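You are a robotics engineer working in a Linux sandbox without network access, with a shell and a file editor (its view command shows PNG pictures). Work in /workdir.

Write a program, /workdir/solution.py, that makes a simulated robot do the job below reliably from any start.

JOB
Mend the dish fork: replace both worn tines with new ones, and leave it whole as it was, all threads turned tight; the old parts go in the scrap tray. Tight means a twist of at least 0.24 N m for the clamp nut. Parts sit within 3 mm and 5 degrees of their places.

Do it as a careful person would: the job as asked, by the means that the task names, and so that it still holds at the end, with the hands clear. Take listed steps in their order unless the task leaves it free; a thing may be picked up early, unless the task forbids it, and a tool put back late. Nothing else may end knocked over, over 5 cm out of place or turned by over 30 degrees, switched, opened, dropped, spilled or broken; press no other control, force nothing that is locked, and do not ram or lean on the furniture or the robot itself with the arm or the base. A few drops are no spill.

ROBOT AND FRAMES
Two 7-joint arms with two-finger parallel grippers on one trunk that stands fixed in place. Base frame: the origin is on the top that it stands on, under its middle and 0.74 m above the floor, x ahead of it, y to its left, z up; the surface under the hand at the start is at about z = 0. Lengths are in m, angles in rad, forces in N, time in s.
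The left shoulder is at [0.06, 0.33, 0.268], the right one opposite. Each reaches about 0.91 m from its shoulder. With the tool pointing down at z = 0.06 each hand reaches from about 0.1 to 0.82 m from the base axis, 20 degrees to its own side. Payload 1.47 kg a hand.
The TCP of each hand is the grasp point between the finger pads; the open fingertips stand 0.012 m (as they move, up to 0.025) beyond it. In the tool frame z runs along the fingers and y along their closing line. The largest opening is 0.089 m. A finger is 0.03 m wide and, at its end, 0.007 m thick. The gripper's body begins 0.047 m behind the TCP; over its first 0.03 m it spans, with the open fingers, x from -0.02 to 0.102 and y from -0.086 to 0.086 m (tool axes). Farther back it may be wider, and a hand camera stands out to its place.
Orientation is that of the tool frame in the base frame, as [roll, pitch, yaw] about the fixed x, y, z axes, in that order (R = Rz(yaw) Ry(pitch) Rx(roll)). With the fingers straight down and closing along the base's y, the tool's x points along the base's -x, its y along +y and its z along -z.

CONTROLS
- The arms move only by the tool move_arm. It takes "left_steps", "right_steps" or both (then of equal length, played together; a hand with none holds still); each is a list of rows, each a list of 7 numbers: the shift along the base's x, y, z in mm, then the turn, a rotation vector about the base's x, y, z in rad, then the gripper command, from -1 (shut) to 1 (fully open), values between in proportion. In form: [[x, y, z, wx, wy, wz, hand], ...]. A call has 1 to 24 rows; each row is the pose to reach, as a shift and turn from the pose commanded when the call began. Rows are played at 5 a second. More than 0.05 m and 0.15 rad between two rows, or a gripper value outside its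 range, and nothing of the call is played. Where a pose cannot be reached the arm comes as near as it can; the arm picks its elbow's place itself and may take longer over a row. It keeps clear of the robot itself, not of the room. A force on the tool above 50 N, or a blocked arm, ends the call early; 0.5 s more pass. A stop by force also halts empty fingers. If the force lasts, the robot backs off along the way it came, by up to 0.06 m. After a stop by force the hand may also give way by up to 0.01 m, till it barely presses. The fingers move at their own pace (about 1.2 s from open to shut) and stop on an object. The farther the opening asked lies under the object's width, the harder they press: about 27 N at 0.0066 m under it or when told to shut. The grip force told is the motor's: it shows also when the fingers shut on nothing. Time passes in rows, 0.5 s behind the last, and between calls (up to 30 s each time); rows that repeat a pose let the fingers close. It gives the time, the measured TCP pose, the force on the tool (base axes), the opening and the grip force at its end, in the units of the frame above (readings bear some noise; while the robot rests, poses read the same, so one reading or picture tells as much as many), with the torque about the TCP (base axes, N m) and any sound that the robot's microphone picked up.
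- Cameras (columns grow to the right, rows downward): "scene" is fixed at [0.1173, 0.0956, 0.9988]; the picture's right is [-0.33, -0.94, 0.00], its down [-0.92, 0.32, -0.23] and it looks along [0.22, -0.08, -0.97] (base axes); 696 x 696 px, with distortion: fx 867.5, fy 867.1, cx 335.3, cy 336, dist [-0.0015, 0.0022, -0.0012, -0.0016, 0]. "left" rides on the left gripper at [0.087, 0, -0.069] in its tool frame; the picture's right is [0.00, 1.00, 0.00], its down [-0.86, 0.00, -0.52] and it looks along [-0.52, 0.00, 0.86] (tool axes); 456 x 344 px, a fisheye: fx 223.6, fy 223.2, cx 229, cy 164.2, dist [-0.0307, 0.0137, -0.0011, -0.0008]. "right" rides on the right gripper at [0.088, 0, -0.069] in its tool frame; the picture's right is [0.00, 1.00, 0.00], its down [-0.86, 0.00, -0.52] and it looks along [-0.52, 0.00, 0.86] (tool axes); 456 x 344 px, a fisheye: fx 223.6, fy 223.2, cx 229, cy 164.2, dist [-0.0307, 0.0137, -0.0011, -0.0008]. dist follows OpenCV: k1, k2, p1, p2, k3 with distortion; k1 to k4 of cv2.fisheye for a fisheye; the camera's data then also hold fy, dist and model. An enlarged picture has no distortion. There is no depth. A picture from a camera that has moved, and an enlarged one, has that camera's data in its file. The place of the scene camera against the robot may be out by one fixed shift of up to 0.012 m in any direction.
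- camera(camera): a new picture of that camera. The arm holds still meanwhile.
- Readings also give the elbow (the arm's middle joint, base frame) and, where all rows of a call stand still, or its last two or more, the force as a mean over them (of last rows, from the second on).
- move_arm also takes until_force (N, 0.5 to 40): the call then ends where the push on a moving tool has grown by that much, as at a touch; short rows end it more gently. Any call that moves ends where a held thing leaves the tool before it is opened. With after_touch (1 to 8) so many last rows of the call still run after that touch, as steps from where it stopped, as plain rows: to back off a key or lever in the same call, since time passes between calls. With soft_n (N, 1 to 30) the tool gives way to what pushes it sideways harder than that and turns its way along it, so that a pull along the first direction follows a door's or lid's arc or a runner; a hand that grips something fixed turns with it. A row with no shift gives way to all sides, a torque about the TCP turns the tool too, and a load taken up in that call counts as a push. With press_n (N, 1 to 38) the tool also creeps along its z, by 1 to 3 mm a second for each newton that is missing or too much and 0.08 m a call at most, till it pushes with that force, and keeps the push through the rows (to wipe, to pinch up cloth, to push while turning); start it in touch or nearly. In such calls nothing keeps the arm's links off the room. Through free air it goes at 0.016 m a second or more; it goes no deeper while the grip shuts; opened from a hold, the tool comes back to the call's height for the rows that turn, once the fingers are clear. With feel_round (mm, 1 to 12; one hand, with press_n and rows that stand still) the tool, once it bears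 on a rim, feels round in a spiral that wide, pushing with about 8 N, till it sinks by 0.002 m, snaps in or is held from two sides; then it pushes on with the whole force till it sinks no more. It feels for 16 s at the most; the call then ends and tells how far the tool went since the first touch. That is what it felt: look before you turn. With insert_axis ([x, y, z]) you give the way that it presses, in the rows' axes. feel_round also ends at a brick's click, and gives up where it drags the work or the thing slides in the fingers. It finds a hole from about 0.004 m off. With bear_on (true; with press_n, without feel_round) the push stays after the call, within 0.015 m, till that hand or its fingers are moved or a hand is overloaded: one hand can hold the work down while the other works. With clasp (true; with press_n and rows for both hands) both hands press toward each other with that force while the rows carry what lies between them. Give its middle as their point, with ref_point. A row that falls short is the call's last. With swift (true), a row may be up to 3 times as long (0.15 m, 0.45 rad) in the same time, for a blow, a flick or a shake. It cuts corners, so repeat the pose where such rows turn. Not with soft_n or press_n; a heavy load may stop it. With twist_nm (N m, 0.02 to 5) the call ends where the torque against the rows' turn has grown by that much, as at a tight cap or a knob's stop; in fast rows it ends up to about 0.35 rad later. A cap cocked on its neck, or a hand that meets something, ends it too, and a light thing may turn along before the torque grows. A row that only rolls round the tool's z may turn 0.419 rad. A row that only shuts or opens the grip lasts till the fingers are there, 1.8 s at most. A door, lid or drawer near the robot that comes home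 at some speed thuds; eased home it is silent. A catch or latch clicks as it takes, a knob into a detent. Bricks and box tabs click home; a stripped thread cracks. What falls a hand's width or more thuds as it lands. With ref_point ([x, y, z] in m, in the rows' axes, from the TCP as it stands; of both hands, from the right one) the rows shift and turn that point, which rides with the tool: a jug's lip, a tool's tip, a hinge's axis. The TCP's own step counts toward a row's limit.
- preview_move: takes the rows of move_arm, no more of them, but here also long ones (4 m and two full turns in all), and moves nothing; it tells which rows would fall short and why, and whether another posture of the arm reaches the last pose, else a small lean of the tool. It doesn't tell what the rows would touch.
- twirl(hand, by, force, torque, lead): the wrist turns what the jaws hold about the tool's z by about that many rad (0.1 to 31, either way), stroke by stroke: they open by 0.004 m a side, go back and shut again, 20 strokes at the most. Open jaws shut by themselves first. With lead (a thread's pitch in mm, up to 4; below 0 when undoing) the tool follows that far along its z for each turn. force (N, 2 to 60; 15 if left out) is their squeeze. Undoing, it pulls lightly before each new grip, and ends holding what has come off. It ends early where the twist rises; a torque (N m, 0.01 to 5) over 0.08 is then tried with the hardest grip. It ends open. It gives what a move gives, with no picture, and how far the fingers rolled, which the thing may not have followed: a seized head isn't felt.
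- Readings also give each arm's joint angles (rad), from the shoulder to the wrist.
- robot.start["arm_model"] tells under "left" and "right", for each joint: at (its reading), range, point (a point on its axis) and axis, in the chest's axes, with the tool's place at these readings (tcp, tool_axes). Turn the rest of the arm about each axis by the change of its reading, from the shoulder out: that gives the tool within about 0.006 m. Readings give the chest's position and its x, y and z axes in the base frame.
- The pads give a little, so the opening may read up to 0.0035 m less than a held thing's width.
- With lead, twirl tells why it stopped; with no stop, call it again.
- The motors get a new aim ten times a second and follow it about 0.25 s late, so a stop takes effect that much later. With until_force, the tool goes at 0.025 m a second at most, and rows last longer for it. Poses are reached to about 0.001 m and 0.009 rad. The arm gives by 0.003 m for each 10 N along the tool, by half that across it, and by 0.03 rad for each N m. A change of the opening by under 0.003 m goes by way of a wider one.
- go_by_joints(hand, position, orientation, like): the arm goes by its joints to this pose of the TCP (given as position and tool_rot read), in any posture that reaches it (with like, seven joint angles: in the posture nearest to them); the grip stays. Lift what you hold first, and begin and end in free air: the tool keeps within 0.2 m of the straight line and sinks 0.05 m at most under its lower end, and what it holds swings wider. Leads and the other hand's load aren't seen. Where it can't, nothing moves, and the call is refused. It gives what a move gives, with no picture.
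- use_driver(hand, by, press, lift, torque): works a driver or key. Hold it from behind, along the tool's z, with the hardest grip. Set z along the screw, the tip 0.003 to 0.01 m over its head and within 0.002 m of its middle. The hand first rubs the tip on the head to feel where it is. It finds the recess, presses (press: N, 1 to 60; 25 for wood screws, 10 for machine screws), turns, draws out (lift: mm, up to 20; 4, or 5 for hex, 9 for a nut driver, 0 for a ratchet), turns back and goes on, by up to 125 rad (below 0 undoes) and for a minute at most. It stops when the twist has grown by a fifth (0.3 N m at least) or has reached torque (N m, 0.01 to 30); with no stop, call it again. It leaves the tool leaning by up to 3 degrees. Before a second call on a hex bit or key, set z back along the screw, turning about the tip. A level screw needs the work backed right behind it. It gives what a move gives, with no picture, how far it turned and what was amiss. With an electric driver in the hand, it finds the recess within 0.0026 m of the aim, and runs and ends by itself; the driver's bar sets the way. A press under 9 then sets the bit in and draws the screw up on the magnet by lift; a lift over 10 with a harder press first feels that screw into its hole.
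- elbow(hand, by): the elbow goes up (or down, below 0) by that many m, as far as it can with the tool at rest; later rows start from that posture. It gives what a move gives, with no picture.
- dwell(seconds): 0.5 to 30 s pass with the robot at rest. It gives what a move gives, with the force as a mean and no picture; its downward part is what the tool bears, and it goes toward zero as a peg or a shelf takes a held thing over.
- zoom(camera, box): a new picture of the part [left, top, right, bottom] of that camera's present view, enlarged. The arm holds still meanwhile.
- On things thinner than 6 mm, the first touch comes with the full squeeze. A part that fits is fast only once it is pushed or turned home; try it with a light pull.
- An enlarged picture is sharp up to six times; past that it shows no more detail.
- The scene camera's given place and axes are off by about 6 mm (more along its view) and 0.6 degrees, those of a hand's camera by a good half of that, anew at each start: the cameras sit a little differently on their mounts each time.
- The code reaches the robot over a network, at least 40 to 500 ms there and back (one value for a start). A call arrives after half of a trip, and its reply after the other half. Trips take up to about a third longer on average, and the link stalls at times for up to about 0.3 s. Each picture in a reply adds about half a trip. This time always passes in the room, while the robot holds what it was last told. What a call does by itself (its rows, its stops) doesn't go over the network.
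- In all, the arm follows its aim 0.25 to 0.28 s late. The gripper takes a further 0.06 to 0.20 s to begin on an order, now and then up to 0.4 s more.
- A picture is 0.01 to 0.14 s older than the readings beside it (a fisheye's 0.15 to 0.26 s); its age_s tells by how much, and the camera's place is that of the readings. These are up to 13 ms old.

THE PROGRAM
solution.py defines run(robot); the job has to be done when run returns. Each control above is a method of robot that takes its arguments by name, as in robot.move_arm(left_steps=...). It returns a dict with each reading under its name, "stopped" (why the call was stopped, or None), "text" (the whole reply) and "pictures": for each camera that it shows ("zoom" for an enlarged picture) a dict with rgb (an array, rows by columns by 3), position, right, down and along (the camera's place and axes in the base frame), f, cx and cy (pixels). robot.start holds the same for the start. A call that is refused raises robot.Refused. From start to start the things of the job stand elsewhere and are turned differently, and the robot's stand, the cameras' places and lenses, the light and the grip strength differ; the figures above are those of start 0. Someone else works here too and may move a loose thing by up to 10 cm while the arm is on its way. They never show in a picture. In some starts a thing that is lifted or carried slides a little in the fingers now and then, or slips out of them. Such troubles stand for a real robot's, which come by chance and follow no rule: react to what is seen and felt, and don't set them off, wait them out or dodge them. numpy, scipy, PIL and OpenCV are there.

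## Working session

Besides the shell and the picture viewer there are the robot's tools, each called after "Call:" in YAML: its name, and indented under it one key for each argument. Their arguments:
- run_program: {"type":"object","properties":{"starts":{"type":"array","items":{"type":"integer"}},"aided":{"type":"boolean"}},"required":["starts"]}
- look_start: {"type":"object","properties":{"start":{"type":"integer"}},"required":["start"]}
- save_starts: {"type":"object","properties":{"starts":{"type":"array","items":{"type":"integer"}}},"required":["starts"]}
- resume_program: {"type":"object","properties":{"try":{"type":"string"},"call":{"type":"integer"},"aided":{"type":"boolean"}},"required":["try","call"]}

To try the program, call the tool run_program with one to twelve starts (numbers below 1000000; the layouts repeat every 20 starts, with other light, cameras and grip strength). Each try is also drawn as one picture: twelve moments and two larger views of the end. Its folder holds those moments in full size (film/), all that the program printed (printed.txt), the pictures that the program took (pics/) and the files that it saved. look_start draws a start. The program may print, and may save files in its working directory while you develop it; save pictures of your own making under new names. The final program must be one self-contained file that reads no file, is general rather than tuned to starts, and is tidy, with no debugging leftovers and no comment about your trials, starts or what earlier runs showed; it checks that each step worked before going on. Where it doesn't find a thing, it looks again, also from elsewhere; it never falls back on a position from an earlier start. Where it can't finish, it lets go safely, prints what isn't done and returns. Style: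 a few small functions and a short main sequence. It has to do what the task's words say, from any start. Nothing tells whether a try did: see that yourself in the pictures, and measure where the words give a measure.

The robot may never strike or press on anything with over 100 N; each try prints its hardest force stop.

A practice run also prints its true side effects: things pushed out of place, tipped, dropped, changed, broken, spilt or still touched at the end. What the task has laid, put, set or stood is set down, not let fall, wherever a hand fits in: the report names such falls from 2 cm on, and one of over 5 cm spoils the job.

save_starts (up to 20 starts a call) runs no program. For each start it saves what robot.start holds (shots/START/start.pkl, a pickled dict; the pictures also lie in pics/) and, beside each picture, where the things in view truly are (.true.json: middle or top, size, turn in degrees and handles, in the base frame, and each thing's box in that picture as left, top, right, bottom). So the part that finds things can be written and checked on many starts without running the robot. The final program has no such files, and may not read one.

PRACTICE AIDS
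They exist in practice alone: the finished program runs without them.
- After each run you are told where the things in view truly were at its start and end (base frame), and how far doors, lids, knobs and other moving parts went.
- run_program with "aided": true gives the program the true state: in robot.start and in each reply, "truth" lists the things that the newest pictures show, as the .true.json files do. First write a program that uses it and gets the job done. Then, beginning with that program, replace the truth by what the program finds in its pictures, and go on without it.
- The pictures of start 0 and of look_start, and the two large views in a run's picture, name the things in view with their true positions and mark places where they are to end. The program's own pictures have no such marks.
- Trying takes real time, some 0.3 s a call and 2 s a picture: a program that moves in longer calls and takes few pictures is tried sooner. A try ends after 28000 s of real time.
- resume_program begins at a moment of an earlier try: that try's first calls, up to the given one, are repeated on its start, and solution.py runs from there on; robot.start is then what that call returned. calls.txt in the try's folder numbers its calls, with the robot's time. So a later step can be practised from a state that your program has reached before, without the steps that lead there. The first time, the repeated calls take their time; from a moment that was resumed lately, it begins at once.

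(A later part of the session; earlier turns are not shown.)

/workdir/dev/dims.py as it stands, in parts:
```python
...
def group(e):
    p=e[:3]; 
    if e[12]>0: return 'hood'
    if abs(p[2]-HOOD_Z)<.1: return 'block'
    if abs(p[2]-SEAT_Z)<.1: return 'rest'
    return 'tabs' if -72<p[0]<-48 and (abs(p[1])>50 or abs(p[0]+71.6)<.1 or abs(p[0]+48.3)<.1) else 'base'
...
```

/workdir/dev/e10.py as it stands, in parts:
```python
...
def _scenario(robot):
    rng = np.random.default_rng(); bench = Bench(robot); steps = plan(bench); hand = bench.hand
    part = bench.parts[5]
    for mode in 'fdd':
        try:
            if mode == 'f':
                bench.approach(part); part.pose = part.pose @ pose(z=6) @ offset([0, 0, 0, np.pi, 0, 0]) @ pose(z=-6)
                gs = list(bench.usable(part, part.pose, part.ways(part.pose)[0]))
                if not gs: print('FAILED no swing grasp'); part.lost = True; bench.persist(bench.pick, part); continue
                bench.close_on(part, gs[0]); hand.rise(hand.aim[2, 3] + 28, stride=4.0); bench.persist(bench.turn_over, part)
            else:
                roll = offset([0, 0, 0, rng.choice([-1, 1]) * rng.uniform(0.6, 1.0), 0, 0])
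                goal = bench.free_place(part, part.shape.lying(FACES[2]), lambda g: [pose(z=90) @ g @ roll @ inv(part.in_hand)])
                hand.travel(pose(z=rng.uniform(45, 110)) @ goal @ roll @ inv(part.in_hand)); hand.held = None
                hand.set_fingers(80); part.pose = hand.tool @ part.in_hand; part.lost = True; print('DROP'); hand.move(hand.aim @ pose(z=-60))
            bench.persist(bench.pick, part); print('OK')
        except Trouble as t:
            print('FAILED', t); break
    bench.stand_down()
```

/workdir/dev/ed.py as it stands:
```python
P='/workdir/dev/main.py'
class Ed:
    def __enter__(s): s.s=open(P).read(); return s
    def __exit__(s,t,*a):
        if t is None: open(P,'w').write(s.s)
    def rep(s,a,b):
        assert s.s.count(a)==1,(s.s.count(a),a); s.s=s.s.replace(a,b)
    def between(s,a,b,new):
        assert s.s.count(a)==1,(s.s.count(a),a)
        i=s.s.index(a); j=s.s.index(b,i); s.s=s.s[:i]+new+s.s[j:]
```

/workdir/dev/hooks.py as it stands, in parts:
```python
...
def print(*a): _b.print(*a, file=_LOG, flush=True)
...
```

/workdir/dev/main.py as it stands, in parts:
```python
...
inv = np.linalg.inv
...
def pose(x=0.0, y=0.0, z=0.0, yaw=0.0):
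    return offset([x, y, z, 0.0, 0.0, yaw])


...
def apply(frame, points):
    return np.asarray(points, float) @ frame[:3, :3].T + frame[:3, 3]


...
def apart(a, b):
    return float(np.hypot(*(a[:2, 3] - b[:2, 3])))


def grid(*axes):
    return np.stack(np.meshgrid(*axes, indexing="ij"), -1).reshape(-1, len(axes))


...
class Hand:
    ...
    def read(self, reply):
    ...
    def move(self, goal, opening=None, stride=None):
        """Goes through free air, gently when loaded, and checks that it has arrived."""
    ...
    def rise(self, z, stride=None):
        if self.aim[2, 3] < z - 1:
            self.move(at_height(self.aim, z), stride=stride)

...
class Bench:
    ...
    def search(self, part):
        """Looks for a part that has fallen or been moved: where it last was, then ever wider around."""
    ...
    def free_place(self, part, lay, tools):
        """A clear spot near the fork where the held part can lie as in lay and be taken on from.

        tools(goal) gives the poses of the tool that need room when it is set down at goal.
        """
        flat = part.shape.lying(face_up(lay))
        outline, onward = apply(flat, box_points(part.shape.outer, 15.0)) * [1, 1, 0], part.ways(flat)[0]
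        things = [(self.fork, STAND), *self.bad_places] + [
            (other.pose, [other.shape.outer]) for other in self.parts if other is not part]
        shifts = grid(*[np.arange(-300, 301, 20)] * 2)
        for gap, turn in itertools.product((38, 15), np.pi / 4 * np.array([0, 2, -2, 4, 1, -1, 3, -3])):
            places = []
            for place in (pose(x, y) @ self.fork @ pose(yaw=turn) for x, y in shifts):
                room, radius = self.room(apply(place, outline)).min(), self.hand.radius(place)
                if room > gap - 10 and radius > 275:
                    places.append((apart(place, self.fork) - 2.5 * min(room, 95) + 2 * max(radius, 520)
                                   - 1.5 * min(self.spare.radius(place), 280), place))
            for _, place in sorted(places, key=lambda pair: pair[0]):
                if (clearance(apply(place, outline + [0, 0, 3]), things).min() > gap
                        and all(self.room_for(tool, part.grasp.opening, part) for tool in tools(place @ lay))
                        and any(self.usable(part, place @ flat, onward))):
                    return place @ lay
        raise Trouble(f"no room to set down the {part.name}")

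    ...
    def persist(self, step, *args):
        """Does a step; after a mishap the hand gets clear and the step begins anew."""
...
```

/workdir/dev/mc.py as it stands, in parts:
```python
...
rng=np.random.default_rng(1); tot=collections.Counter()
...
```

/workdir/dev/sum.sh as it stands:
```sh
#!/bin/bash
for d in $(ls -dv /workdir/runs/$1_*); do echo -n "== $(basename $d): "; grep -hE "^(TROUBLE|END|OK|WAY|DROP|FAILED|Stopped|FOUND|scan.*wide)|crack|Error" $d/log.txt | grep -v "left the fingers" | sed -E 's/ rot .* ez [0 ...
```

```bash
cd /workdir/dev; python - <<'E'
from ed import *
with Ed() as e:
    e.between('        shifts = grid(*[np.arange(-300, 301, 20)] * 2)','            for _, place in sorted(places','''        shifts, turns = grid(*[np.arange(-300, 301, 20)] * 2), np.pi / 4 * np.array([0, 2, -2, 4, 1, -1, 3, -3])
        for (gap, leeway), turn in itertools.product(((38, 0), (24, 0), (15, 130)), turns):
            places = []
            for place in (pose(x, y) @ self.fork @ pose(yaw=turn) for x, y in shifts):
                room, radius = self.room(apply(place, outline)).min(), self.hand.radius(place)
                if room > gap - 10 and 275 < radius < 570 + leeway and self.spare.radius(place) > 230 - leeway:
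                    places.append((apart(place, self.fork) - 2.5 * min(room, 95) + 2 * max(radius, 520), place))
''')
s=open('e10.py').read()
s=s.replace("[pose(z=90) @ g @ roll @ inv(part.in_hand)]","[pose(z=h) @ g @ roll @ inv(part.in_hand)]").replace("pose(z=rng.uniform(45, 110)) @ goal","pose(z=h) @ goal").replace("                roll = offset","                h = rng.uniform(70, 110); roll = offset").replace("hand.move(hand.aim @ pose(z=-60))","hand.rise(hand.aim[2, 3] + 30)").replace("'fdd'","'dddd'")
open('e10.py','w').write(s)
E
(OMP_NUM_THREADS=1 timeout 550 python mc.py 0 019_start{0,2,5,6,7,8} > ../tmp/a.txt 2>&1 & OMP_NUM_THREADS=1 timeout 550 python mc.py 0 019_start{3,9,10,13,14,16} 017_start4 > ../tmp/b.txt 2>&1; wait); cat ../tmp/a.txt ../tmp/b.txt | sed -E 's/\.0//g; s/  +/ /g' | cut -c1-330; cat main.py hooks.py e10.py > ../solution.py
```

```text
019_start0 [([156, -80], 421), ([176, 20], 331), ([276, 140], 288)] 1s
019_start2 [([156, -80], 421), ([416, -40], 513), ([156, 20], 325)] 1s
019_start5 [([296, -80], 473), ([176, -20], 369), ([156, -120], 460)] 2s
019_start6 [([156, -80], 421), ([176, 20], 331), ([276, 120], 301)] 5s
019_start7 [([236, -180], 540), ([436, -20], 514), ([336, 240], 290)] 2s
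019_start8 [([296, 20], 390), ([176, 80], 276), ([336, 460], 305)] 1s
[]
019_start3 [([156, -80], 421), ([176, 20], 331), ([276, 140], 288)] 1s
019_start9 [([436, -30], 521), ([176, -50], 397), ([436, 70], 457)] 1s
019_start10 [([156, -120], 460), ([296, 140], 303), ([36, -100], 431)] 11s
019_start13 [([236, -180], 540), ([176, 0], 350), ([136, -80], 417)] 2s
019_start14 [([296, -80], 473), ([176, -20], 369), ([336, 340], 276)] 2s
019_start16 [([296, -80], 473), ([176, -20], 369), ([336, 340], 276)] 2s
017_start4 [([296, -80], 473), ([196, -40], 394), ([156, -120], 460)] 1s
[]
```

Call:
run_program:
  starts: [0,5,7,9,13,17]
  aided: true

```text
start 0: the program ran to its end; ended at 72 s after 28 calls; force stops 0; side effects: none; picture: runs/022_start0/film.png
truly, at the start (base frame, m): new tine middle [0.381, 0.048, 0.009], turned -82.0 degrees; new tine middle [0.437, 0.018, 0.009], turned 87.0 degrees; fork hood middle [0.296, -0.1, 0.065], turned -90.0 degrees; worn tine middle [0.27, -0.011, 0.053], turned -90.0 degrees; worn tine middle [0.322, -0.011, 0.053], turned -90.0 degrees; scrap tray top [0.356, 0.259, 0.004], turned -86.0 degrees; scrap tray middle [0.356, 0.259, 0.015], turned -86.0 degrees; leaflet middle [0.625, -0.03, 0.133], turned -90.0 degrees
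truly, at the end (base frame, m): new tine middle [0.381, 0.048, 0.009], turned -82.0 degrees; new tine middle [0.437, 0.018, 0.009], turned 87.0 degrees; fork hood middle [0.296, -0.1, 0.065], turned -90.0 degrees; worn tine middle [0.27, -0.011, 0.053], turned -90.0 degrees; worn tine middle [0.322, -0.011, 0.053], turned -90.0 degrees; scrap tray top [0.356, 0.259, 0.004], turned -86.0 degrees; leaflet middle [0.625, -0.03, 0.133], turned -90.0 degrees; scrap tray middle [0.356, 0.259, 0.015], turned -86.0 degrees

start 5: the program ran to its end; ended at 80 s after 27 calls; force stops 0; side effects: none; picture: runs/022_start5/film.png
truly, at the start (base frame, m): new tine middle [0.397, 0.176, 0.009], turned -88.0 degrees; new tine middle [0.458, 0.253, 0.009], turned 95.0 degrees; fork hood middle [0.296, 0.1, 0.065], turned -90.0 degrees; worn tine middle [0.27, 0.189, 0.053], turned -90.0 degrees; worn tine middle [0.322, 0.189, 0.053], turned -90.0 degrees; scrap tray top [0.263, 0.464, 0.004], turned -77.0 degrees; leaflet middle [0.604, 0.143, 0.133], turned -91.0 degrees; scrap tray middle [0.263, 0.464, 0.015], turned -77.0 degrees; stop pin middle [0.416, -0.25, 0.011], turned 90.0 degrees; stop pin middle [0.361, -0.25, 0.011], turned 90.0 degrees
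truly, at the end (base frame, m): new tine middle [0.397, 0.176, 0.009], turned -88.0 degrees; new tine middle [0.458, 0.253, 0.009], turned 95.0 degrees; fork hood middle [0.296, 0.1, 0.065], turned -90.0 degrees; worn tine middle [0.27, 0.189, 0.053], turned -90.0 degrees; worn tine middle [0.322, 0.189, 0.053], turned -90.0 degrees; scrap tray top [0.263, 0.464, 0.004], turned -77.0 degrees; leaflet middle [0.604, 0.143, 0.133], turned -91.0 degrees; scrap tray middle [0.263, 0.464, 0.015], turned -77.0 degrees

start 7: the program ran to its end; ended at 78 s after 28 calls; force stops 0; side effects: none; picture: runs/022_start7/film.png
truly, at the start (base frame, m): new tine middle [0.446, 0.153, 0.009], turned -96.0 degrees; new tine middle [0.161, 0.037, 0.009], turned -75.0 degrees; fork hood middle [0.296, 0.0, 0.065], turned -90.0 degrees; worn tine middle [0.27, 0.089, 0.053], turned -90.0 degrees; worn tine middle [0.322, 0.089, 0.053], turned -90.0 degrees; scrap tray top [0.268, 0.397, 0.004], turned -103.0 degrees; stop pin middle [0.416, -0.35, 0.011], turned 90.0 degrees; stop pin middle [0.361, -0.35, 0.011], turned 90.0 degrees; thumb nut middle [0.416, -0.41, 0.009], turned 90.0 degrees; thumb nut middle [0.356, -0.41, 0.009], turned 90.0 degrees; tag reader middle [0.356, -0.475, 0.008], turned -86.0 degrees; scrap tray middle [0.268, 0.397, 0.015], turned -103.0 degrees; stop bar middle [0.441, -0.5, 0.006], turned -2.0 degrees; number tag middle [0.271, -0.46, 0.024], turned 0.0 degrees; tag holder middle [0.271, -0.46, 0.01], turned -90.0 degrees; leaflet middle [0.62, 0.129, 0.133], turned -91.0 degrees
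truly, at the end (base frame, m): new tine middle [0.446, 0.153, 0.009], turned -96.0 degrees; new tine middle [0.161, 0.037, 0.009], turned -75.0 degrees; fork hood middle [0.296, 0.0, 0.065], turned -90.0 degrees; worn tine middle [0.27, 0.089, 0.053], turned -90.0 degrees; worn tine middle [0.322, 0.089, 0.053], turned -90.0 degrees; scrap tray top [0.268, 0.397, 0.004], turned -103.0 degrees; leaflet middle [0.62, 0.129, 0.133], turned -91.0 degrees; scrap tray middle [0.268, 0.397, 0.015], turned -103.0 degrees

start 9: the program ran to its end; ended at 62 s after 22 calls; force stops 0; side effects: none; picture: runs/022_start9/film.png
truly, at the start (base frame, m): new tine middle [0.159, 0.061, 0.009], turned -125.0 degrees; new tine middle [0.29, 0.201, 0.009], turned 0.0 degrees; fork hood middle [0.296, -0.05, 0.065], turned -90.0 degrees; worn tine middle [0.27, 0.039, 0.053], turned -90.0 degrees; worn tine middle [0.322, 0.039, 0.053], turned -90.0 degrees; scrap tray top [0.28, 0.351, 0.004], turned -112.0 degrees; stop pin middle [0.416, -0.4, 0.011], turned 90.0 degrees; scrap tray middle [0.28, 0.351, 0.015], turned -112.0 degrees; stop pin middle [0.361, -0.4, 0.011], turned 90.0 degrees; thumb nut middle [0.416, -0.46, 0.009], turned 90.0 degrees; thumb nut middle [0.356, -0.46, 0.009], turned 90.0 degrees; tag reader middle [0.356, -0.525, 0.008], turned -86.0 degrees; number tag middle [0.271, -0.51, 0.024], turned 0.0 degrees; stop bar middle [0.441, -0.55, 0.006], turned -2.0 degrees; tag holder middle [0.271, -0.51, 0.01], turned -90.0 degrees; yellow lane button middle [0.271, 0.604, 0.024], turned -90.0 degrees
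truly, at the end (base frame, m): new tine middle [0.159, 0.061, 0.009], turned -125.0 degrees; new tine middle [0.29, 0.201, 0.009], turned 0.0 degrees; fork hood middle [0.296, -0.05, 0.065], turned -90.0 degrees; worn tine middle [0.27, 0.039, 0.053], turned -90.0 degrees; worn tine middle [0.322, 0.039, 0.053], turned -90.0 degrees; scrap tray top [0.28, 0.351, 0.004], turned -112.0 degrees; leaflet middle [0.625, 0.02, 0.133], turned -90.0 degrees; scrap tray middle [0.28, 0.351, 0.015], turned -112.0 degrees

start 13: the program ran to its end; ended at 64 s after 24 calls; force stops 0; side effects: none; picture: runs/022_start13/film.png
truly, at the start (base frame, m): new tine middle [0.382, 0.179, 0.009], turned 104.0 degrees; new tine middle [0.463, 0.115, 0.009], turned -85.0 degrees; fork hood middle [0.296, 0.0, 0.065], turned -90.0 degrees; worn tine middle [0.27, 0.089, 0.053], turned -90.0 degrees; worn tine middle [0.322, 0.089, 0.053], turned -90.0 degrees; scrap tray top [0.367, 0.411, 0.004], turned -74.0 degrees; leaflet middle [0.615, 0.077, 0.133], turned -90.0 degrees; scrap tray middle [0.367, 0.411, 0.015], turned -74.0 degrees; stop pin middle [0.416, -0.35, 0.011], turned 90.0 degrees; stop pin middle [0.361, -0.35, 0.011], turned 90.0 degrees
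truly, at the end (base frame, m): new tine middle [0.382, 0.179, 0.009], turned 104.0 degrees; new tine middle [0.463, 0.115, 0.009], turned -85.0 degrees; fork hood middle [0.296, 0.0, 0.065], turned -90.0 degrees; worn tine middle [0.27, 0.089, 0.053], turned -90.0 degrees; worn tine middle [0.322, 0.089, 0.053], turned -90.0 degrees; scrap tray top [0.367, 0.411, 0.004], turned -74.0 degrees; leaflet middle [0.615, 0.077, 0.133], turned -90.0 degrees; scrap tray middle [0.367, 0.411, 0.015], turned -74.0 degrees

start 17: the program ran to its end; ended at 70 s after 23 calls; force stops 0; side effects: none; picture: runs/022_start17/film.png
truly, at the start (base frame, m): new tine middle [0.403, 0.301, 0.009], turned 93.0 degrees; new tine middle [0.479, 0.335, 0.009], turned 95.0 degrees; fork hood middle [0.296, 0.2, 0.065], turned -90.0 degrees; worn tine middle [0.27, 0.289, 0.053], turned -90.0 degrees; worn tine middle [0.322, 0.289, 0.053], turned -90.0 degrees; scrap tray top [0.237, 0.507, 0.004], turned -91.0 degrees; leaflet middle [0.616, 0.291, 0.133], turned -91.0 degrees; scrap tray middle [0.237, 0.507, 0.015], turned -91.0 degrees; stop pin middle [0.416, -0.15, 0.011], turned 90.0 degrees; stop pin middle [0.361, -0.15, 0.011], turned 90.0 degrees; thumb nut middle [0.416, -0.21, 0.009], turned 90.0 degrees; thumb nut middle [0.356, -0.21, 0.009], turned 90.0 degrees
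truly, at the end (base frame, m): new tine middle [0.403, 0.301, 0.009], turned 93.0 degrees; new tine middle [0.479, 0.335, 0.009], turned 95.0 degrees; fork hood middle [0.296, 0.2, 0.065], turned -90.0 degrees; worn tine middle [0.27, 0.289, 0.053], turned -90.0 degrees; worn tine middle [0.322, 0.289, 0.053], turned -90.0 degrees; scrap tray top [0.237, 0.507, 0.004], turned -91.0 degrees; scrap tray middle [0.237, 0.507, 0.015], turned -91.0 degrees; leaflet middle [0.616, 0.291, 0.133], turned -91.0 degrees
```

```bash
cd /workdir/dev; tail -3 ../runs/022_start0/log.txt | cut -c1-150; python - <<'E'
from ed import *
with Ed() as e:
    e.rep('''                if room > gap - 10 and 275 < radius < 570 + leeway and self.spare.radius(place) > 230 - leeway:
''','''                if (room > gap - 10 and 275 < radius < 570 + leeway and apart(place, pose()) > 155
                        and self.spare.radius(place) > 230 - leeway):
''')
    e.rep('((38, 0), (24, 0), (15, 130))','((38, 0), (24, 0), (24, 50), (15, 130))')
s=open('e10.py').read().replace("    for mode in","    bench.persist(bench.pick, part)\n    for mode in"); open('e10.py','w').write(s)
E
OMP_NUM_THREADS=1 timeout 550 python mc.py 0 019_start{10,13,6} | sed -E 's/\.0//g; s/  +/ /g' | cut -c1-330; cat main.py hooks.py e10.py > ../solution.py
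```

```text
numpy.linalg.LinAlgError: 0-dimensional array given. Array must be at least two-dimensional

END sim 72 real 110
019_start10 [([156, -120], 460), ([296, 140], 303), ([196, 0], 357)] 12s
019_start13 [([236, -180], 540), ([176, 0], 350), ([136, -80], 417)] 2s
019_start6 [([156, -80], 421), ([176, 20], 331), ([276, 120], 301)] 6s
[]
```

Call:
run_program:
  starts: [0,5,7,9,13,17]
  aided: true

```text
start 0: the program ran to its end; ended at 454 s after 132 calls; force stops 0; side effects: none; picture: runs/023_start0/film.png
truly, at the start (base frame, m): new tine middle [0.381, 0.048, 0.009], turned -82.0 degrees; new tine middle [0.437, 0.018, 0.009], turned 87.0 degrees; fork hood middle [0.296, -0.1, 0.065], turned -90.0 degrees; worn tine middle [0.27, -0.011, 0.053], turned -90.0 degrees; worn tine middle [0.322, -0.011, 0.053], turned -90.0 degrees; scrap tray top [0.356, 0.259, 0.004], turned -86.0 degrees; scrap tray middle [0.356, 0.259, 0.015], turned -86.0 degrees; leaflet middle [0.625, -0.03, 0.133], turned -90.0 degrees
truly, at the end (base frame, m): new tine middle [0.149, -0.004, 0.01], turned -118.0 degrees; new tine middle [0.437, 0.018, 0.009], turned 87.0 degrees; fork hood middle [0.296, -0.1, 0.065], turned -90.0 degrees; worn tine middle [0.27, -0.011, 0.053], turned -90.0 degrees; worn tine middle [0.322, -0.011, 0.053], turned -90.0 degrees; scrap tray top [0.356, 0.259, 0.004], turned -86.0 degrees; scrap tray middle [0.356, 0.259, 0.015], turned -86.0 degrees

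start 5: the program ran to its end; ended at 486 s after 233 calls; force stops 0; side effects: none; picture: runs/023_start5/film.png
truly, at the start (base frame, m): new tine middle [0.397, 0.176, 0.009], turned -88.0 degrees; new tine middle [0.458, 0.253, 0.009], turned 95.0 degrees; fork hood middle [0.296, 0.1, 0.065], turned -90.0 degrees; worn tine middle [0.27, 0.189, 0.053], turned -90.0 degrees; worn tine middle [0.322, 0.189, 0.053], turned -90.0 degrees; scrap tray top [0.263, 0.464, 0.004], turned -77.0 degrees; leaflet middle [0.604, 0.143, 0.133], turned -91.0 degrees; scrap tray middle [0.263, 0.464, 0.015], turned -77.0 degrees; stop pin middle [0.416, -0.25, 0.011], turned 90.0 degrees; stop pin middle [0.361, -0.25, 0.011], turned 90.0 degrees
truly, at the end (base frame, m): new tine middle [0.245, -0.014, 0.01], turned -50.0 degrees; new tine middle [0.458, 0.253, 0.009], turned 95.0 degrees; fork hood middle [0.296, 0.1, 0.065], turned -90.0 degrees; worn tine middle [0.27, 0.189, 0.053], turned -90.0 degrees; worn tine middle [0.322, 0.189, 0.053], turned -90.0 degrees; scrap tray top [0.263, 0.464, 0.004], turned -77.0 degrees; stop pin middle [0.361, -0.25, 0.011], turned 90.0 degrees; stop pin middle [0.416, -0.25, 0.011], turned 90.0 degrees; thumb nut middle [0.356, -0.31, 0.009], turned 90.0 degrees; number tag middle [0.271, -0.36, 0.024], turned 0.0 degrees; tag holder middle [0.271, -0.36, 0.01], turned -90.0 degrees; thumb nut middle [0.416, -0.31, 0.009], turned 90.0 degrees; tag reader middle [0.356, -0.375, 0.008], turned -86.0 degrees

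start 7: the program ran to its end; ended at 546 s after 341 calls; force stops 0; side effects: none; picture: runs/023_start7/film.png
truly, at the start (base frame, m): new tine middle [0.446, 0.153, 0.009], turned -96.0 degrees; new tine middle [0.161, 0.037, 0.009], turned -75.0 degrees; fork hood middle [0.296, 0.0, 0.065], turned -90.0 degrees; worn tine middle [0.27, 0.089, 0.053], turned -90.0 degrees; worn tine middle [0.322, 0.089, 0.053], turned -90.0 degrees; scrap tray top [0.268, 0.397, 0.004], turned -103.0 degrees; stop pin middle [0.416, -0.35, 0.011], turned 90.0 degrees; stop pin middle [0.361, -0.35, 0.011], turned 90.0 degrees; thumb nut middle [0.416, -0.41, 0.009], turned 90.0 degrees; thumb nut middle [0.356, -0.41, 0.009], turned 90.0 degrees; tag reader middle [0.356, -0.475, 0.008], turned -86.0 degrees; scrap tray middle [0.268, 0.397, 0.015], turned -103.0 degrees; stop bar middle [0.441, -0.5, 0.006], turned -2.0 degrees; number tag middle [0.271, -0.46, 0.024], turned 0.0 degrees; tag holder middle [0.271, -0.46, 0.01], turned -90.0 degrees; leaflet middle [0.62, 0.129, 0.133], turned -91.0 degrees
truly, at the end (base frame, m): new tine middle [0.446, 0.153, 0.009], turned -96.0 degrees; new tine middle [0.462, 0.055, 0.009], turned 86.0 degrees; fork hood middle [0.296, 0.0, 0.065], turned -90.0 degrees; worn tine middle [0.27, 0.089, 0.053], turned -90.0 degrees; worn tine middle [0.322, 0.089, 0.053], turned -90.0 degrees; scrap tray top [0.268, 0.397, 0.004], turned -103.0 degrees; leaflet middle [0.62, 0.129, 0.133], turned -91.0 degrees

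start 9: the program ran to its end; ended at 671 s after 220 calls; force stops 0; side effects: none; picture: runs/023_start9/film.png
truly, at the start (base frame, m): new tine middle [0.159, 0.061, 0.009], turned -125.0 degrees; new tine middle [0.29, 0.201, 0.009], turned 0.0 degrees; fork hood middle [0.296, -0.05, 0.065], turned -90.0 degrees; worn tine middle [0.27, 0.039, 0.053], turned -90.0 degrees; worn tine middle [0.322, 0.039, 0.053], turned -90.0 degrees; scrap tray top [0.28, 0.351, 0.004], turned -112.0 degrees; stop pin middle [0.416, -0.4, 0.011], turned 90.0 degrees; scrap tray middle [0.28, 0.351, 0.015], turned -112.0 degrees; stop pin middle [0.361, -0.4, 0.011], turned 90.0 degrees; thumb nut middle [0.416, -0.46, 0.009], turned 90.0 degrees; thumb nut middle [0.356, -0.46, 0.009], turned 90.0 degrees; tag reader middle [0.356, -0.525, 0.008], turned -86.0 degrees; number tag middle [0.271, -0.51, 0.024], turned 0.0 degrees; stop bar middle [0.441, -0.55, 0.006], turned -2.0 degrees; tag holder middle [0.271, -0.51, 0.01], turned -90.0 degrees; yellow lane button middle [0.271, 0.604, 0.024], turned -90.0 degrees
truly, at the end (base frame, m): new tine middle [0.159, 0.061, 0.009], turned -125.0 degrees; new tine middle [0.424, 0.236, 0.01], turned 32.0 degrees; fork hood middle [0.296, -0.05, 0.065], turned -90.0 degrees; worn tine middle [0.27, 0.039, 0.054], turned -90.0 degrees; worn tine middle [0.317, 0.039, 0.054], turned -87.0 degrees; scrap tray top [0.28, 0.351, 0.004], turned -112.0 degrees; scrap tray middle [0.28, 0.351, 0.015], turned -112.0 degrees; leaflet middle [0.627, 0.02, 0.133], turned -91.0 degrees

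start 13: the program ran to its end; ended at 519 s after 195 calls; force stops 0; side effects: none; picture: runs/023_start13/film.png
truly, at the start (base frame, m): new tine middle [0.382, 0.179, 0.009], turned 104.0 degrees; new tine middle [0.463, 0.115, 0.009], turned -85.0 degrees; fork hood middle [0.296, 0.0, 0.065], turned -90.0 degrees; worn tine middle [0.27, 0.089, 0.053], turned -90.0 degrees; worn tine middle [0.322, 0.089, 0.053], turned -90.0 degrees; scrap tray top [0.367, 0.411, 0.004], turned -74.0 degrees; leaflet middle [0.615, 0.077, 0.133], turned -90.0 degrees; scrap tray middle [0.367, 0.411, 0.015], turned -74.0 degrees; stop pin middle [0.416, -0.35, 0.011], turned 90.0 degrees; stop pin middle [0.361, -0.35, 0.011], turned 90.0 degrees
truly, at the end (base frame, m): new tine middle [0.175, 0.0, 0.009], turned -90.0 degrees; new tine middle [0.464, 0.115, 0.009], turned -85.0 degrees; fork hood middle [0.296, 0.0, 0.065], turned -90.0 degrees; worn tine middle [0.27, 0.089, 0.053], turned -90.0 degrees; worn tine middle [0.322, 0.089, 0.053], turned -90.0 degrees; scrap tray top [0.367, 0.411, 0.004], turned -74.0 degrees

start 17: the program ran to its end; ended at 612 s after 265 calls; force stops 0; side effects: none; picture: runs/023_start17/film.png
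truly, at the start (base frame, m): new tine middle [0.403, 0.301, 0.009], turned 93.0 degrees; new tine middle [0.479, 0.335, 0.009], turned 95.0 degrees; fork hood middle [0.296, 0.2, 0.065], turned -90.0 degrees; worn tine middle [0.27, 0.289, 0.053], turned -90.0 degrees; worn tine middle [0.322, 0.289, 0.053], turned -90.0 degrees; scrap tray top [0.237, 0.507, 0.004], turned -91.0 degrees; leaflet middle [0.616, 0.291, 0.133], turned -91.0 degrees; scrap tray middle [0.237, 0.507, 0.015], turned -91.0 degrees; stop pin middle [0.416, -0.15, 0.011], turned 90.0 degrees; stop pin middle [0.361, -0.15, 0.011], turned 90.0 degrees; thumb nut middle [0.416, -0.21, 0.009], turned 90.0 degrees; thumb nut middle [0.356, -0.21, 0.009], turned 90.0 degrees
truly, at the end (base frame, m): new tine middle [0.176, 0.08, 0.009], turned -90.0 degrees; new tine middle [0.479, 0.335, 0.009], turned 96.0 degrees; fork hood middle [0.296, 0.2, 0.065], turned -90.0 degrees; worn tine middle [0.27, 0.289, 0.053], turned -90.0 degrees; worn tine middle [0.322, 0.289, 0.053], turned -90.0 degrees; scrap tray top [0.237, 0.507, 0.004], turned -91.0 degrees; stop pin middle [0.361, -0.15, 0.011], turned 90.0 degrees; stop pin middle [0.416, -0.15, 0.011], turned 90.0 degrees; number tag middle [0.271, -0.26, 0.024], turned 0.0 degrees; thumb nut middle [0.356, -0.21, 0.009], turned 90.0 degrees; tag holder middle [0.271, -0.26, 0.01], turned -90.0 degrees
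```

```bash
cd /workdir; dev/sum.sh 023 60 | cut -c1-900; grep -c go_b runs/023_*/log.txt | tr '\n' ' '; python - <<'E'
import re,glob
for f in sorted(glob.glob('/workdir/runs/023_*/log.txt')):
    for l in open(f):
        m=re.search(r' F \[([^]]*)\]',l)
        if m and max(abs(float(x)) for x in m.group(1).split(','))>6: print(f[-15:-8],re.sub(r' +',' ',l)[:170].strip())
E
```

```text
== 023_start0: DROP|F 15 [181 -111 8] tilt 0 s0.80 true 0 e1|F 18 [178 -47 8] tilt 0 s0.88 true 0 e1|ok|DROP|F 21 [150 -4 10] tilt 90 s0.72 true 90 e0|WAY|T 24 no room to set down new tine|T 25 no room to set down new tine|T 26 no room to set down new tine|T 27 no room to set down new tine|T 28 no room to set down new tine|T 29 no room to set down new tine|T 30 no room to set down new tine|T 31 no room to set down new tine|FAILED no room to set down new tine|T 32 no room to set down new tine|END 454 real 825|
== 023_start5: DROP|F 15 [475 -6 7] tilt 179 s0.91 true 179 e1|WAY|WAY|F 25 [311 -94 7] tilt 179 s0.94 true 179 e1|WAY|F 29 [311 -85 6] tilt 179 s0.92 true 179 e0|WAY|WAY|F 38 [176 105 8] tilt 0 s0.84 true 0 e1|ok|END 486 real 788|
== 023_start7: DROP|F 15 [149 -7 8] tilt 0 s0.93 true 0 e1|ok|DROP|F 18 [165 -83 10] tilt 90 s0.70 true 90 e1|WAY|F 25 [139 -83 9] tilt 0 s0.89 true 0 e1|ok|DROP|F 28 [171 0 6] tilt 179 s0.92 true 179 e1|WAY|WAY|T 37 left hand did not arrive (None)|T 38 left hand did not arrive (None)|T 39 left hand did not arrive (None)|T 40 left hand did not arrive (None)|T 41 left hand did not arrive (None)|T 42 left hand did not arrive (None)|T 43 left hand did not arrive (None)|T 44 left hand did not arrive (None)|FAILED left hand did not arrive (None)|T 45 left hand did not arrive (None)|END 546 real 945|
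== 023_start9: DROP|F 15 [394 49 6] tilt 179 s0.87 true 179 e0|WAY|F 18 [416 -60 8] tilt 0 s0.91 true 0 e1|ok|DROP|F 21 [454 31 10] tilt 90 s0.67 true 90 e0|WAY|F 28 [174 -129 9] tilt 1 s0.95 true 0 e0|ok|DROP|F 31 [376 178 7] tilt 179 s0.89 true 179 e1|WAY|F 35 [423 237 10] tilt 90 s0.85 true 90 e1|WAY|T 38 no room to set down new tine|T 39 no room to set down new tine|T 40 no room to set down new tine|T 41 no room to set down new tine|T 42 no room to set down new tine|T 43 no room to set down new tine|T 44 no room to set down new tine|FAILED no room to set down new tine|T 45 no room to set down new tine|END 671 real 1131|
== 023_start13: DROP|F 15 [184 5 8] tilt 0 s0.86 true 0 e1|ok|DROP|w19|F 20 [389 99 8] tilt 0 s0.88 true 0 e1|ok|DROP|F 23 [435 96 8] tilt 0 s0.69 true 179 e3|T 24 no room to grasp new tine|F 25 [434 96 6] tilt 173 s0.69 true 179 e1|T 26 no room to grasp new tine|F 27 [434 97 6] tilt 174 s0.68 true 179 e1|T 28 no room to grasp new tine|F 29 [435 97 12] tilt 2 s0.67 true 179 e6|ok|DROP|F 32 [188 41 8] tilt 0 s0.88 true 0 e1|ok|END 519 real 810|
== 023_start17: DROP|F 13 [507 65 12] tilt 89 s0.75 true 90 e2|WAY|WAY|F 26 [414 61 9] tilt 1 s0.89 true 0 e1|ok|DROP|F 29 [429 98 11] tilt 90 s0.66 true 90 e1|WAY|F 36 [180 51 9] tilt 1 s0.88 true 0 e1|ok|DROP|F 39 [421 180 7] tilt 178 s0.79 true 179 e1|WAY|F 42 [416 219 8] tilt 0 s0.82 true 0 e1|ok|DROP|F 45 [323 -58 9] tilt 1 s0.85 true 0 e0|ok|END 612 real 942|
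runs/023_start0/log.txt:1 runs/023_start13/log.txt:1 runs/023_start17/log.txt:1 runs/023_start5/log.txt:1 runs/023_start7/log.txt:1 runs/023_start9/log.txt:1 start13 #40 99s move l [187.9 15.8 103.3] rot 0.616 0.002 1.569 o 77.0 g 0 F [-10.0, 0.2, 8.6] Tz 0.06 q [0.9, 0.1, -0.0, 2.4, 0.5, 1.2, 2.1] ez 0.55
_start9 #170 428s move l [356.8 168. 144.5] rot -0.018 -0.021 0.459 o 20.0 g 27 F [9.1, 3.5, -11.3] Tz 0.06 q [0.4, -0.3, 0.1, 2.7, 0.0, 0.8, 0.9] ez 0.56
```

```bash
cd /workdir/runs; f(){ grep -B$3 -E "^TROUBLE $2 " 023_start$1/log.txt | sed -E 's/ Tz [-0-9.]+//; s/ F \[[^]]*\]//; s/ +/ /g' | cut -c1-330; echo; }; f 7 37 6; f 7 38 4; f 7 39 4; grep -A13 "^scan 29" 023_start13/log.txt | cut -c1-80; python -c "
import cv2
im=cv2.imread('023_start13/hunt_029.jpg'); cv2.imwrite('../tmp/u.png',cv2.resize(im,None,fx=.85,fy=.85))"
```

```text
WAY new tine up [ 0. -0. -1.] to [ 0. 0. -1.] tool [ 0.8 -0. -0.6]
 #164 403s move l [175.4 -23.3 57.9] rot 0.006 -0.904 -1.581 o 20.0 g 28 q [2.4, -1.2, -1.9, 2.8, -2.8, 0.4, 1.2] ez 0.37 
turn_over new tine [sim 403 real 608]
 #175 410s move l [175.7 -21.8 305.1] rot 0.006 -0.902 -1.580 o 20.0 g 28 q [1.1, -0.5, -0.3, 2.5, -2.3, -0.6, 1.8] ez 0.55 
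 #176 413s move l [179.4 87.2 307.2] rot 0.004 0.516 -1.571 o 20.0 g 28 q [-0.9, -0.4, 1.9, 1.8, -3.1, -1.7, 2.4] ez 0.53 ['left hand out of reach, approached as far as the arm can: row 12 (row 12: joint 5, 6 at its end (1 is at the shoulder); short by 0.005 m and 0.087 rad)']
 #177 415s move l [183.9 53.2 307.6] rot 0.007 0.054 -1.570 o 20.0 g 28 q [-0.4, -0.4, 1.3, 1.9, -2.8, -1.4, 2.3] ez 0.55 
TROUBLE 37 the left hand did not arrive (None)

 #180 418s move l [184.7 38.6 333.4] rot 0.007 0.056 -1.571 o 20.0 g 28 q [-0.6, -0.4, 1.4, 1.8, -2.8, -1.5, 2.3] ez 0.55 {'until_force': 15} 
turn_over new tine [sim 418 real 633]
 #238 444s move l [263.6 -63.4 328. ] rot 0.012 0.266 -2.278 o 20.0 g 27 q [-1.6, -0.6, 2.5, 1.0, -3.1, -1.7, 1.9] ez 0.48 ['left hand out of reach, approached as far as the arm can: row 8 (row 8: joint 5, 6 at its end (1 is at the shoulder); short by 0.017 m and 0.087 rad)']
 #239 445s move l [260.5 -61.1 328.5] rot 0.004 0.255 -2.265 o 20.0 g 27 q [-1.6, -0.6, 2.5, 1.0, -3.1, -1.7, 1.9] ez 0.48 ['left hand out of reach, approached as far as the arm can: row 1 (row 1: joint 5, 6 at its end (1 is at the shoulder); short by 0.009 m and 0.07 rad)']
TROUBLE 38 the left hand did not arrive (None)

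turn_over new tine [sim 447 real 733]
 #276 476s move l [ 448.3 -170.1 292.6] rot 0.016 0.932 1.691 o 20.0 g 28 q [-2.2, -0.6, 2.6, 1.5, -1.8, -1.0, -1.6] ez 0.49 
 #277 477s move l [ 457.2 -173.6 289.8] rot 0.014 0.960 1.594 o 20.0 g 28 q [-2.3, -0.7, 2.6, 1.3, -1.8, -1.1, -1.7] ez 0.47 
 #278 478s move l [ 458.5 -165.5 264.9] rot 0.023 0.944 1.607 o 20.0 g 28 q [-2.2, -0.7, 2.6, 1.4, -1.7, -1.1, -1.7] ez 0.47 
TROUBLE 39 the left hand did not arrive (None)

scan 29 close NEW_TINE [435.  96.  10.]
  refine [434.  97.   7.] up [ 0.02 -0.09 -1.  ] 0.67
  refine [435.  97.   8.] up [0. 0. 1.] 0.57
  refine [434.  97.   7.] up [ 0.02 -0.08 -1.  ] 0.67
  refine [435.  97.   8.] up [0. 0. 1.] 0.59
  refine [435.  97.  12.] up [ 0.02 -0.02  1.  ] 0.65
  refine [435.  97.   9.] up [0. 0. 1.] 0.59
  refine [434.  97.   7.] up [ 0.02 -0.09 -1.  ] 0.66
  refine [434.  97.   6.] up [-0.02  0.04 -1.  ] 0.00
  refine [435.  97.   8.] up [0. 0. 1.] 0.40
  refine [435.  97.  12.] up [0.03 0.03 1.  ] 0.61
  refine [435.  97.   8.] up [0. 0. 1.] 0.39
  refine [434.  97.   7.] up [ 0.02 -0.08 -1.  ] 0.66
FOUND 29 [435.  97.  12.] tilt 2 s0.67 true 179 e6
```

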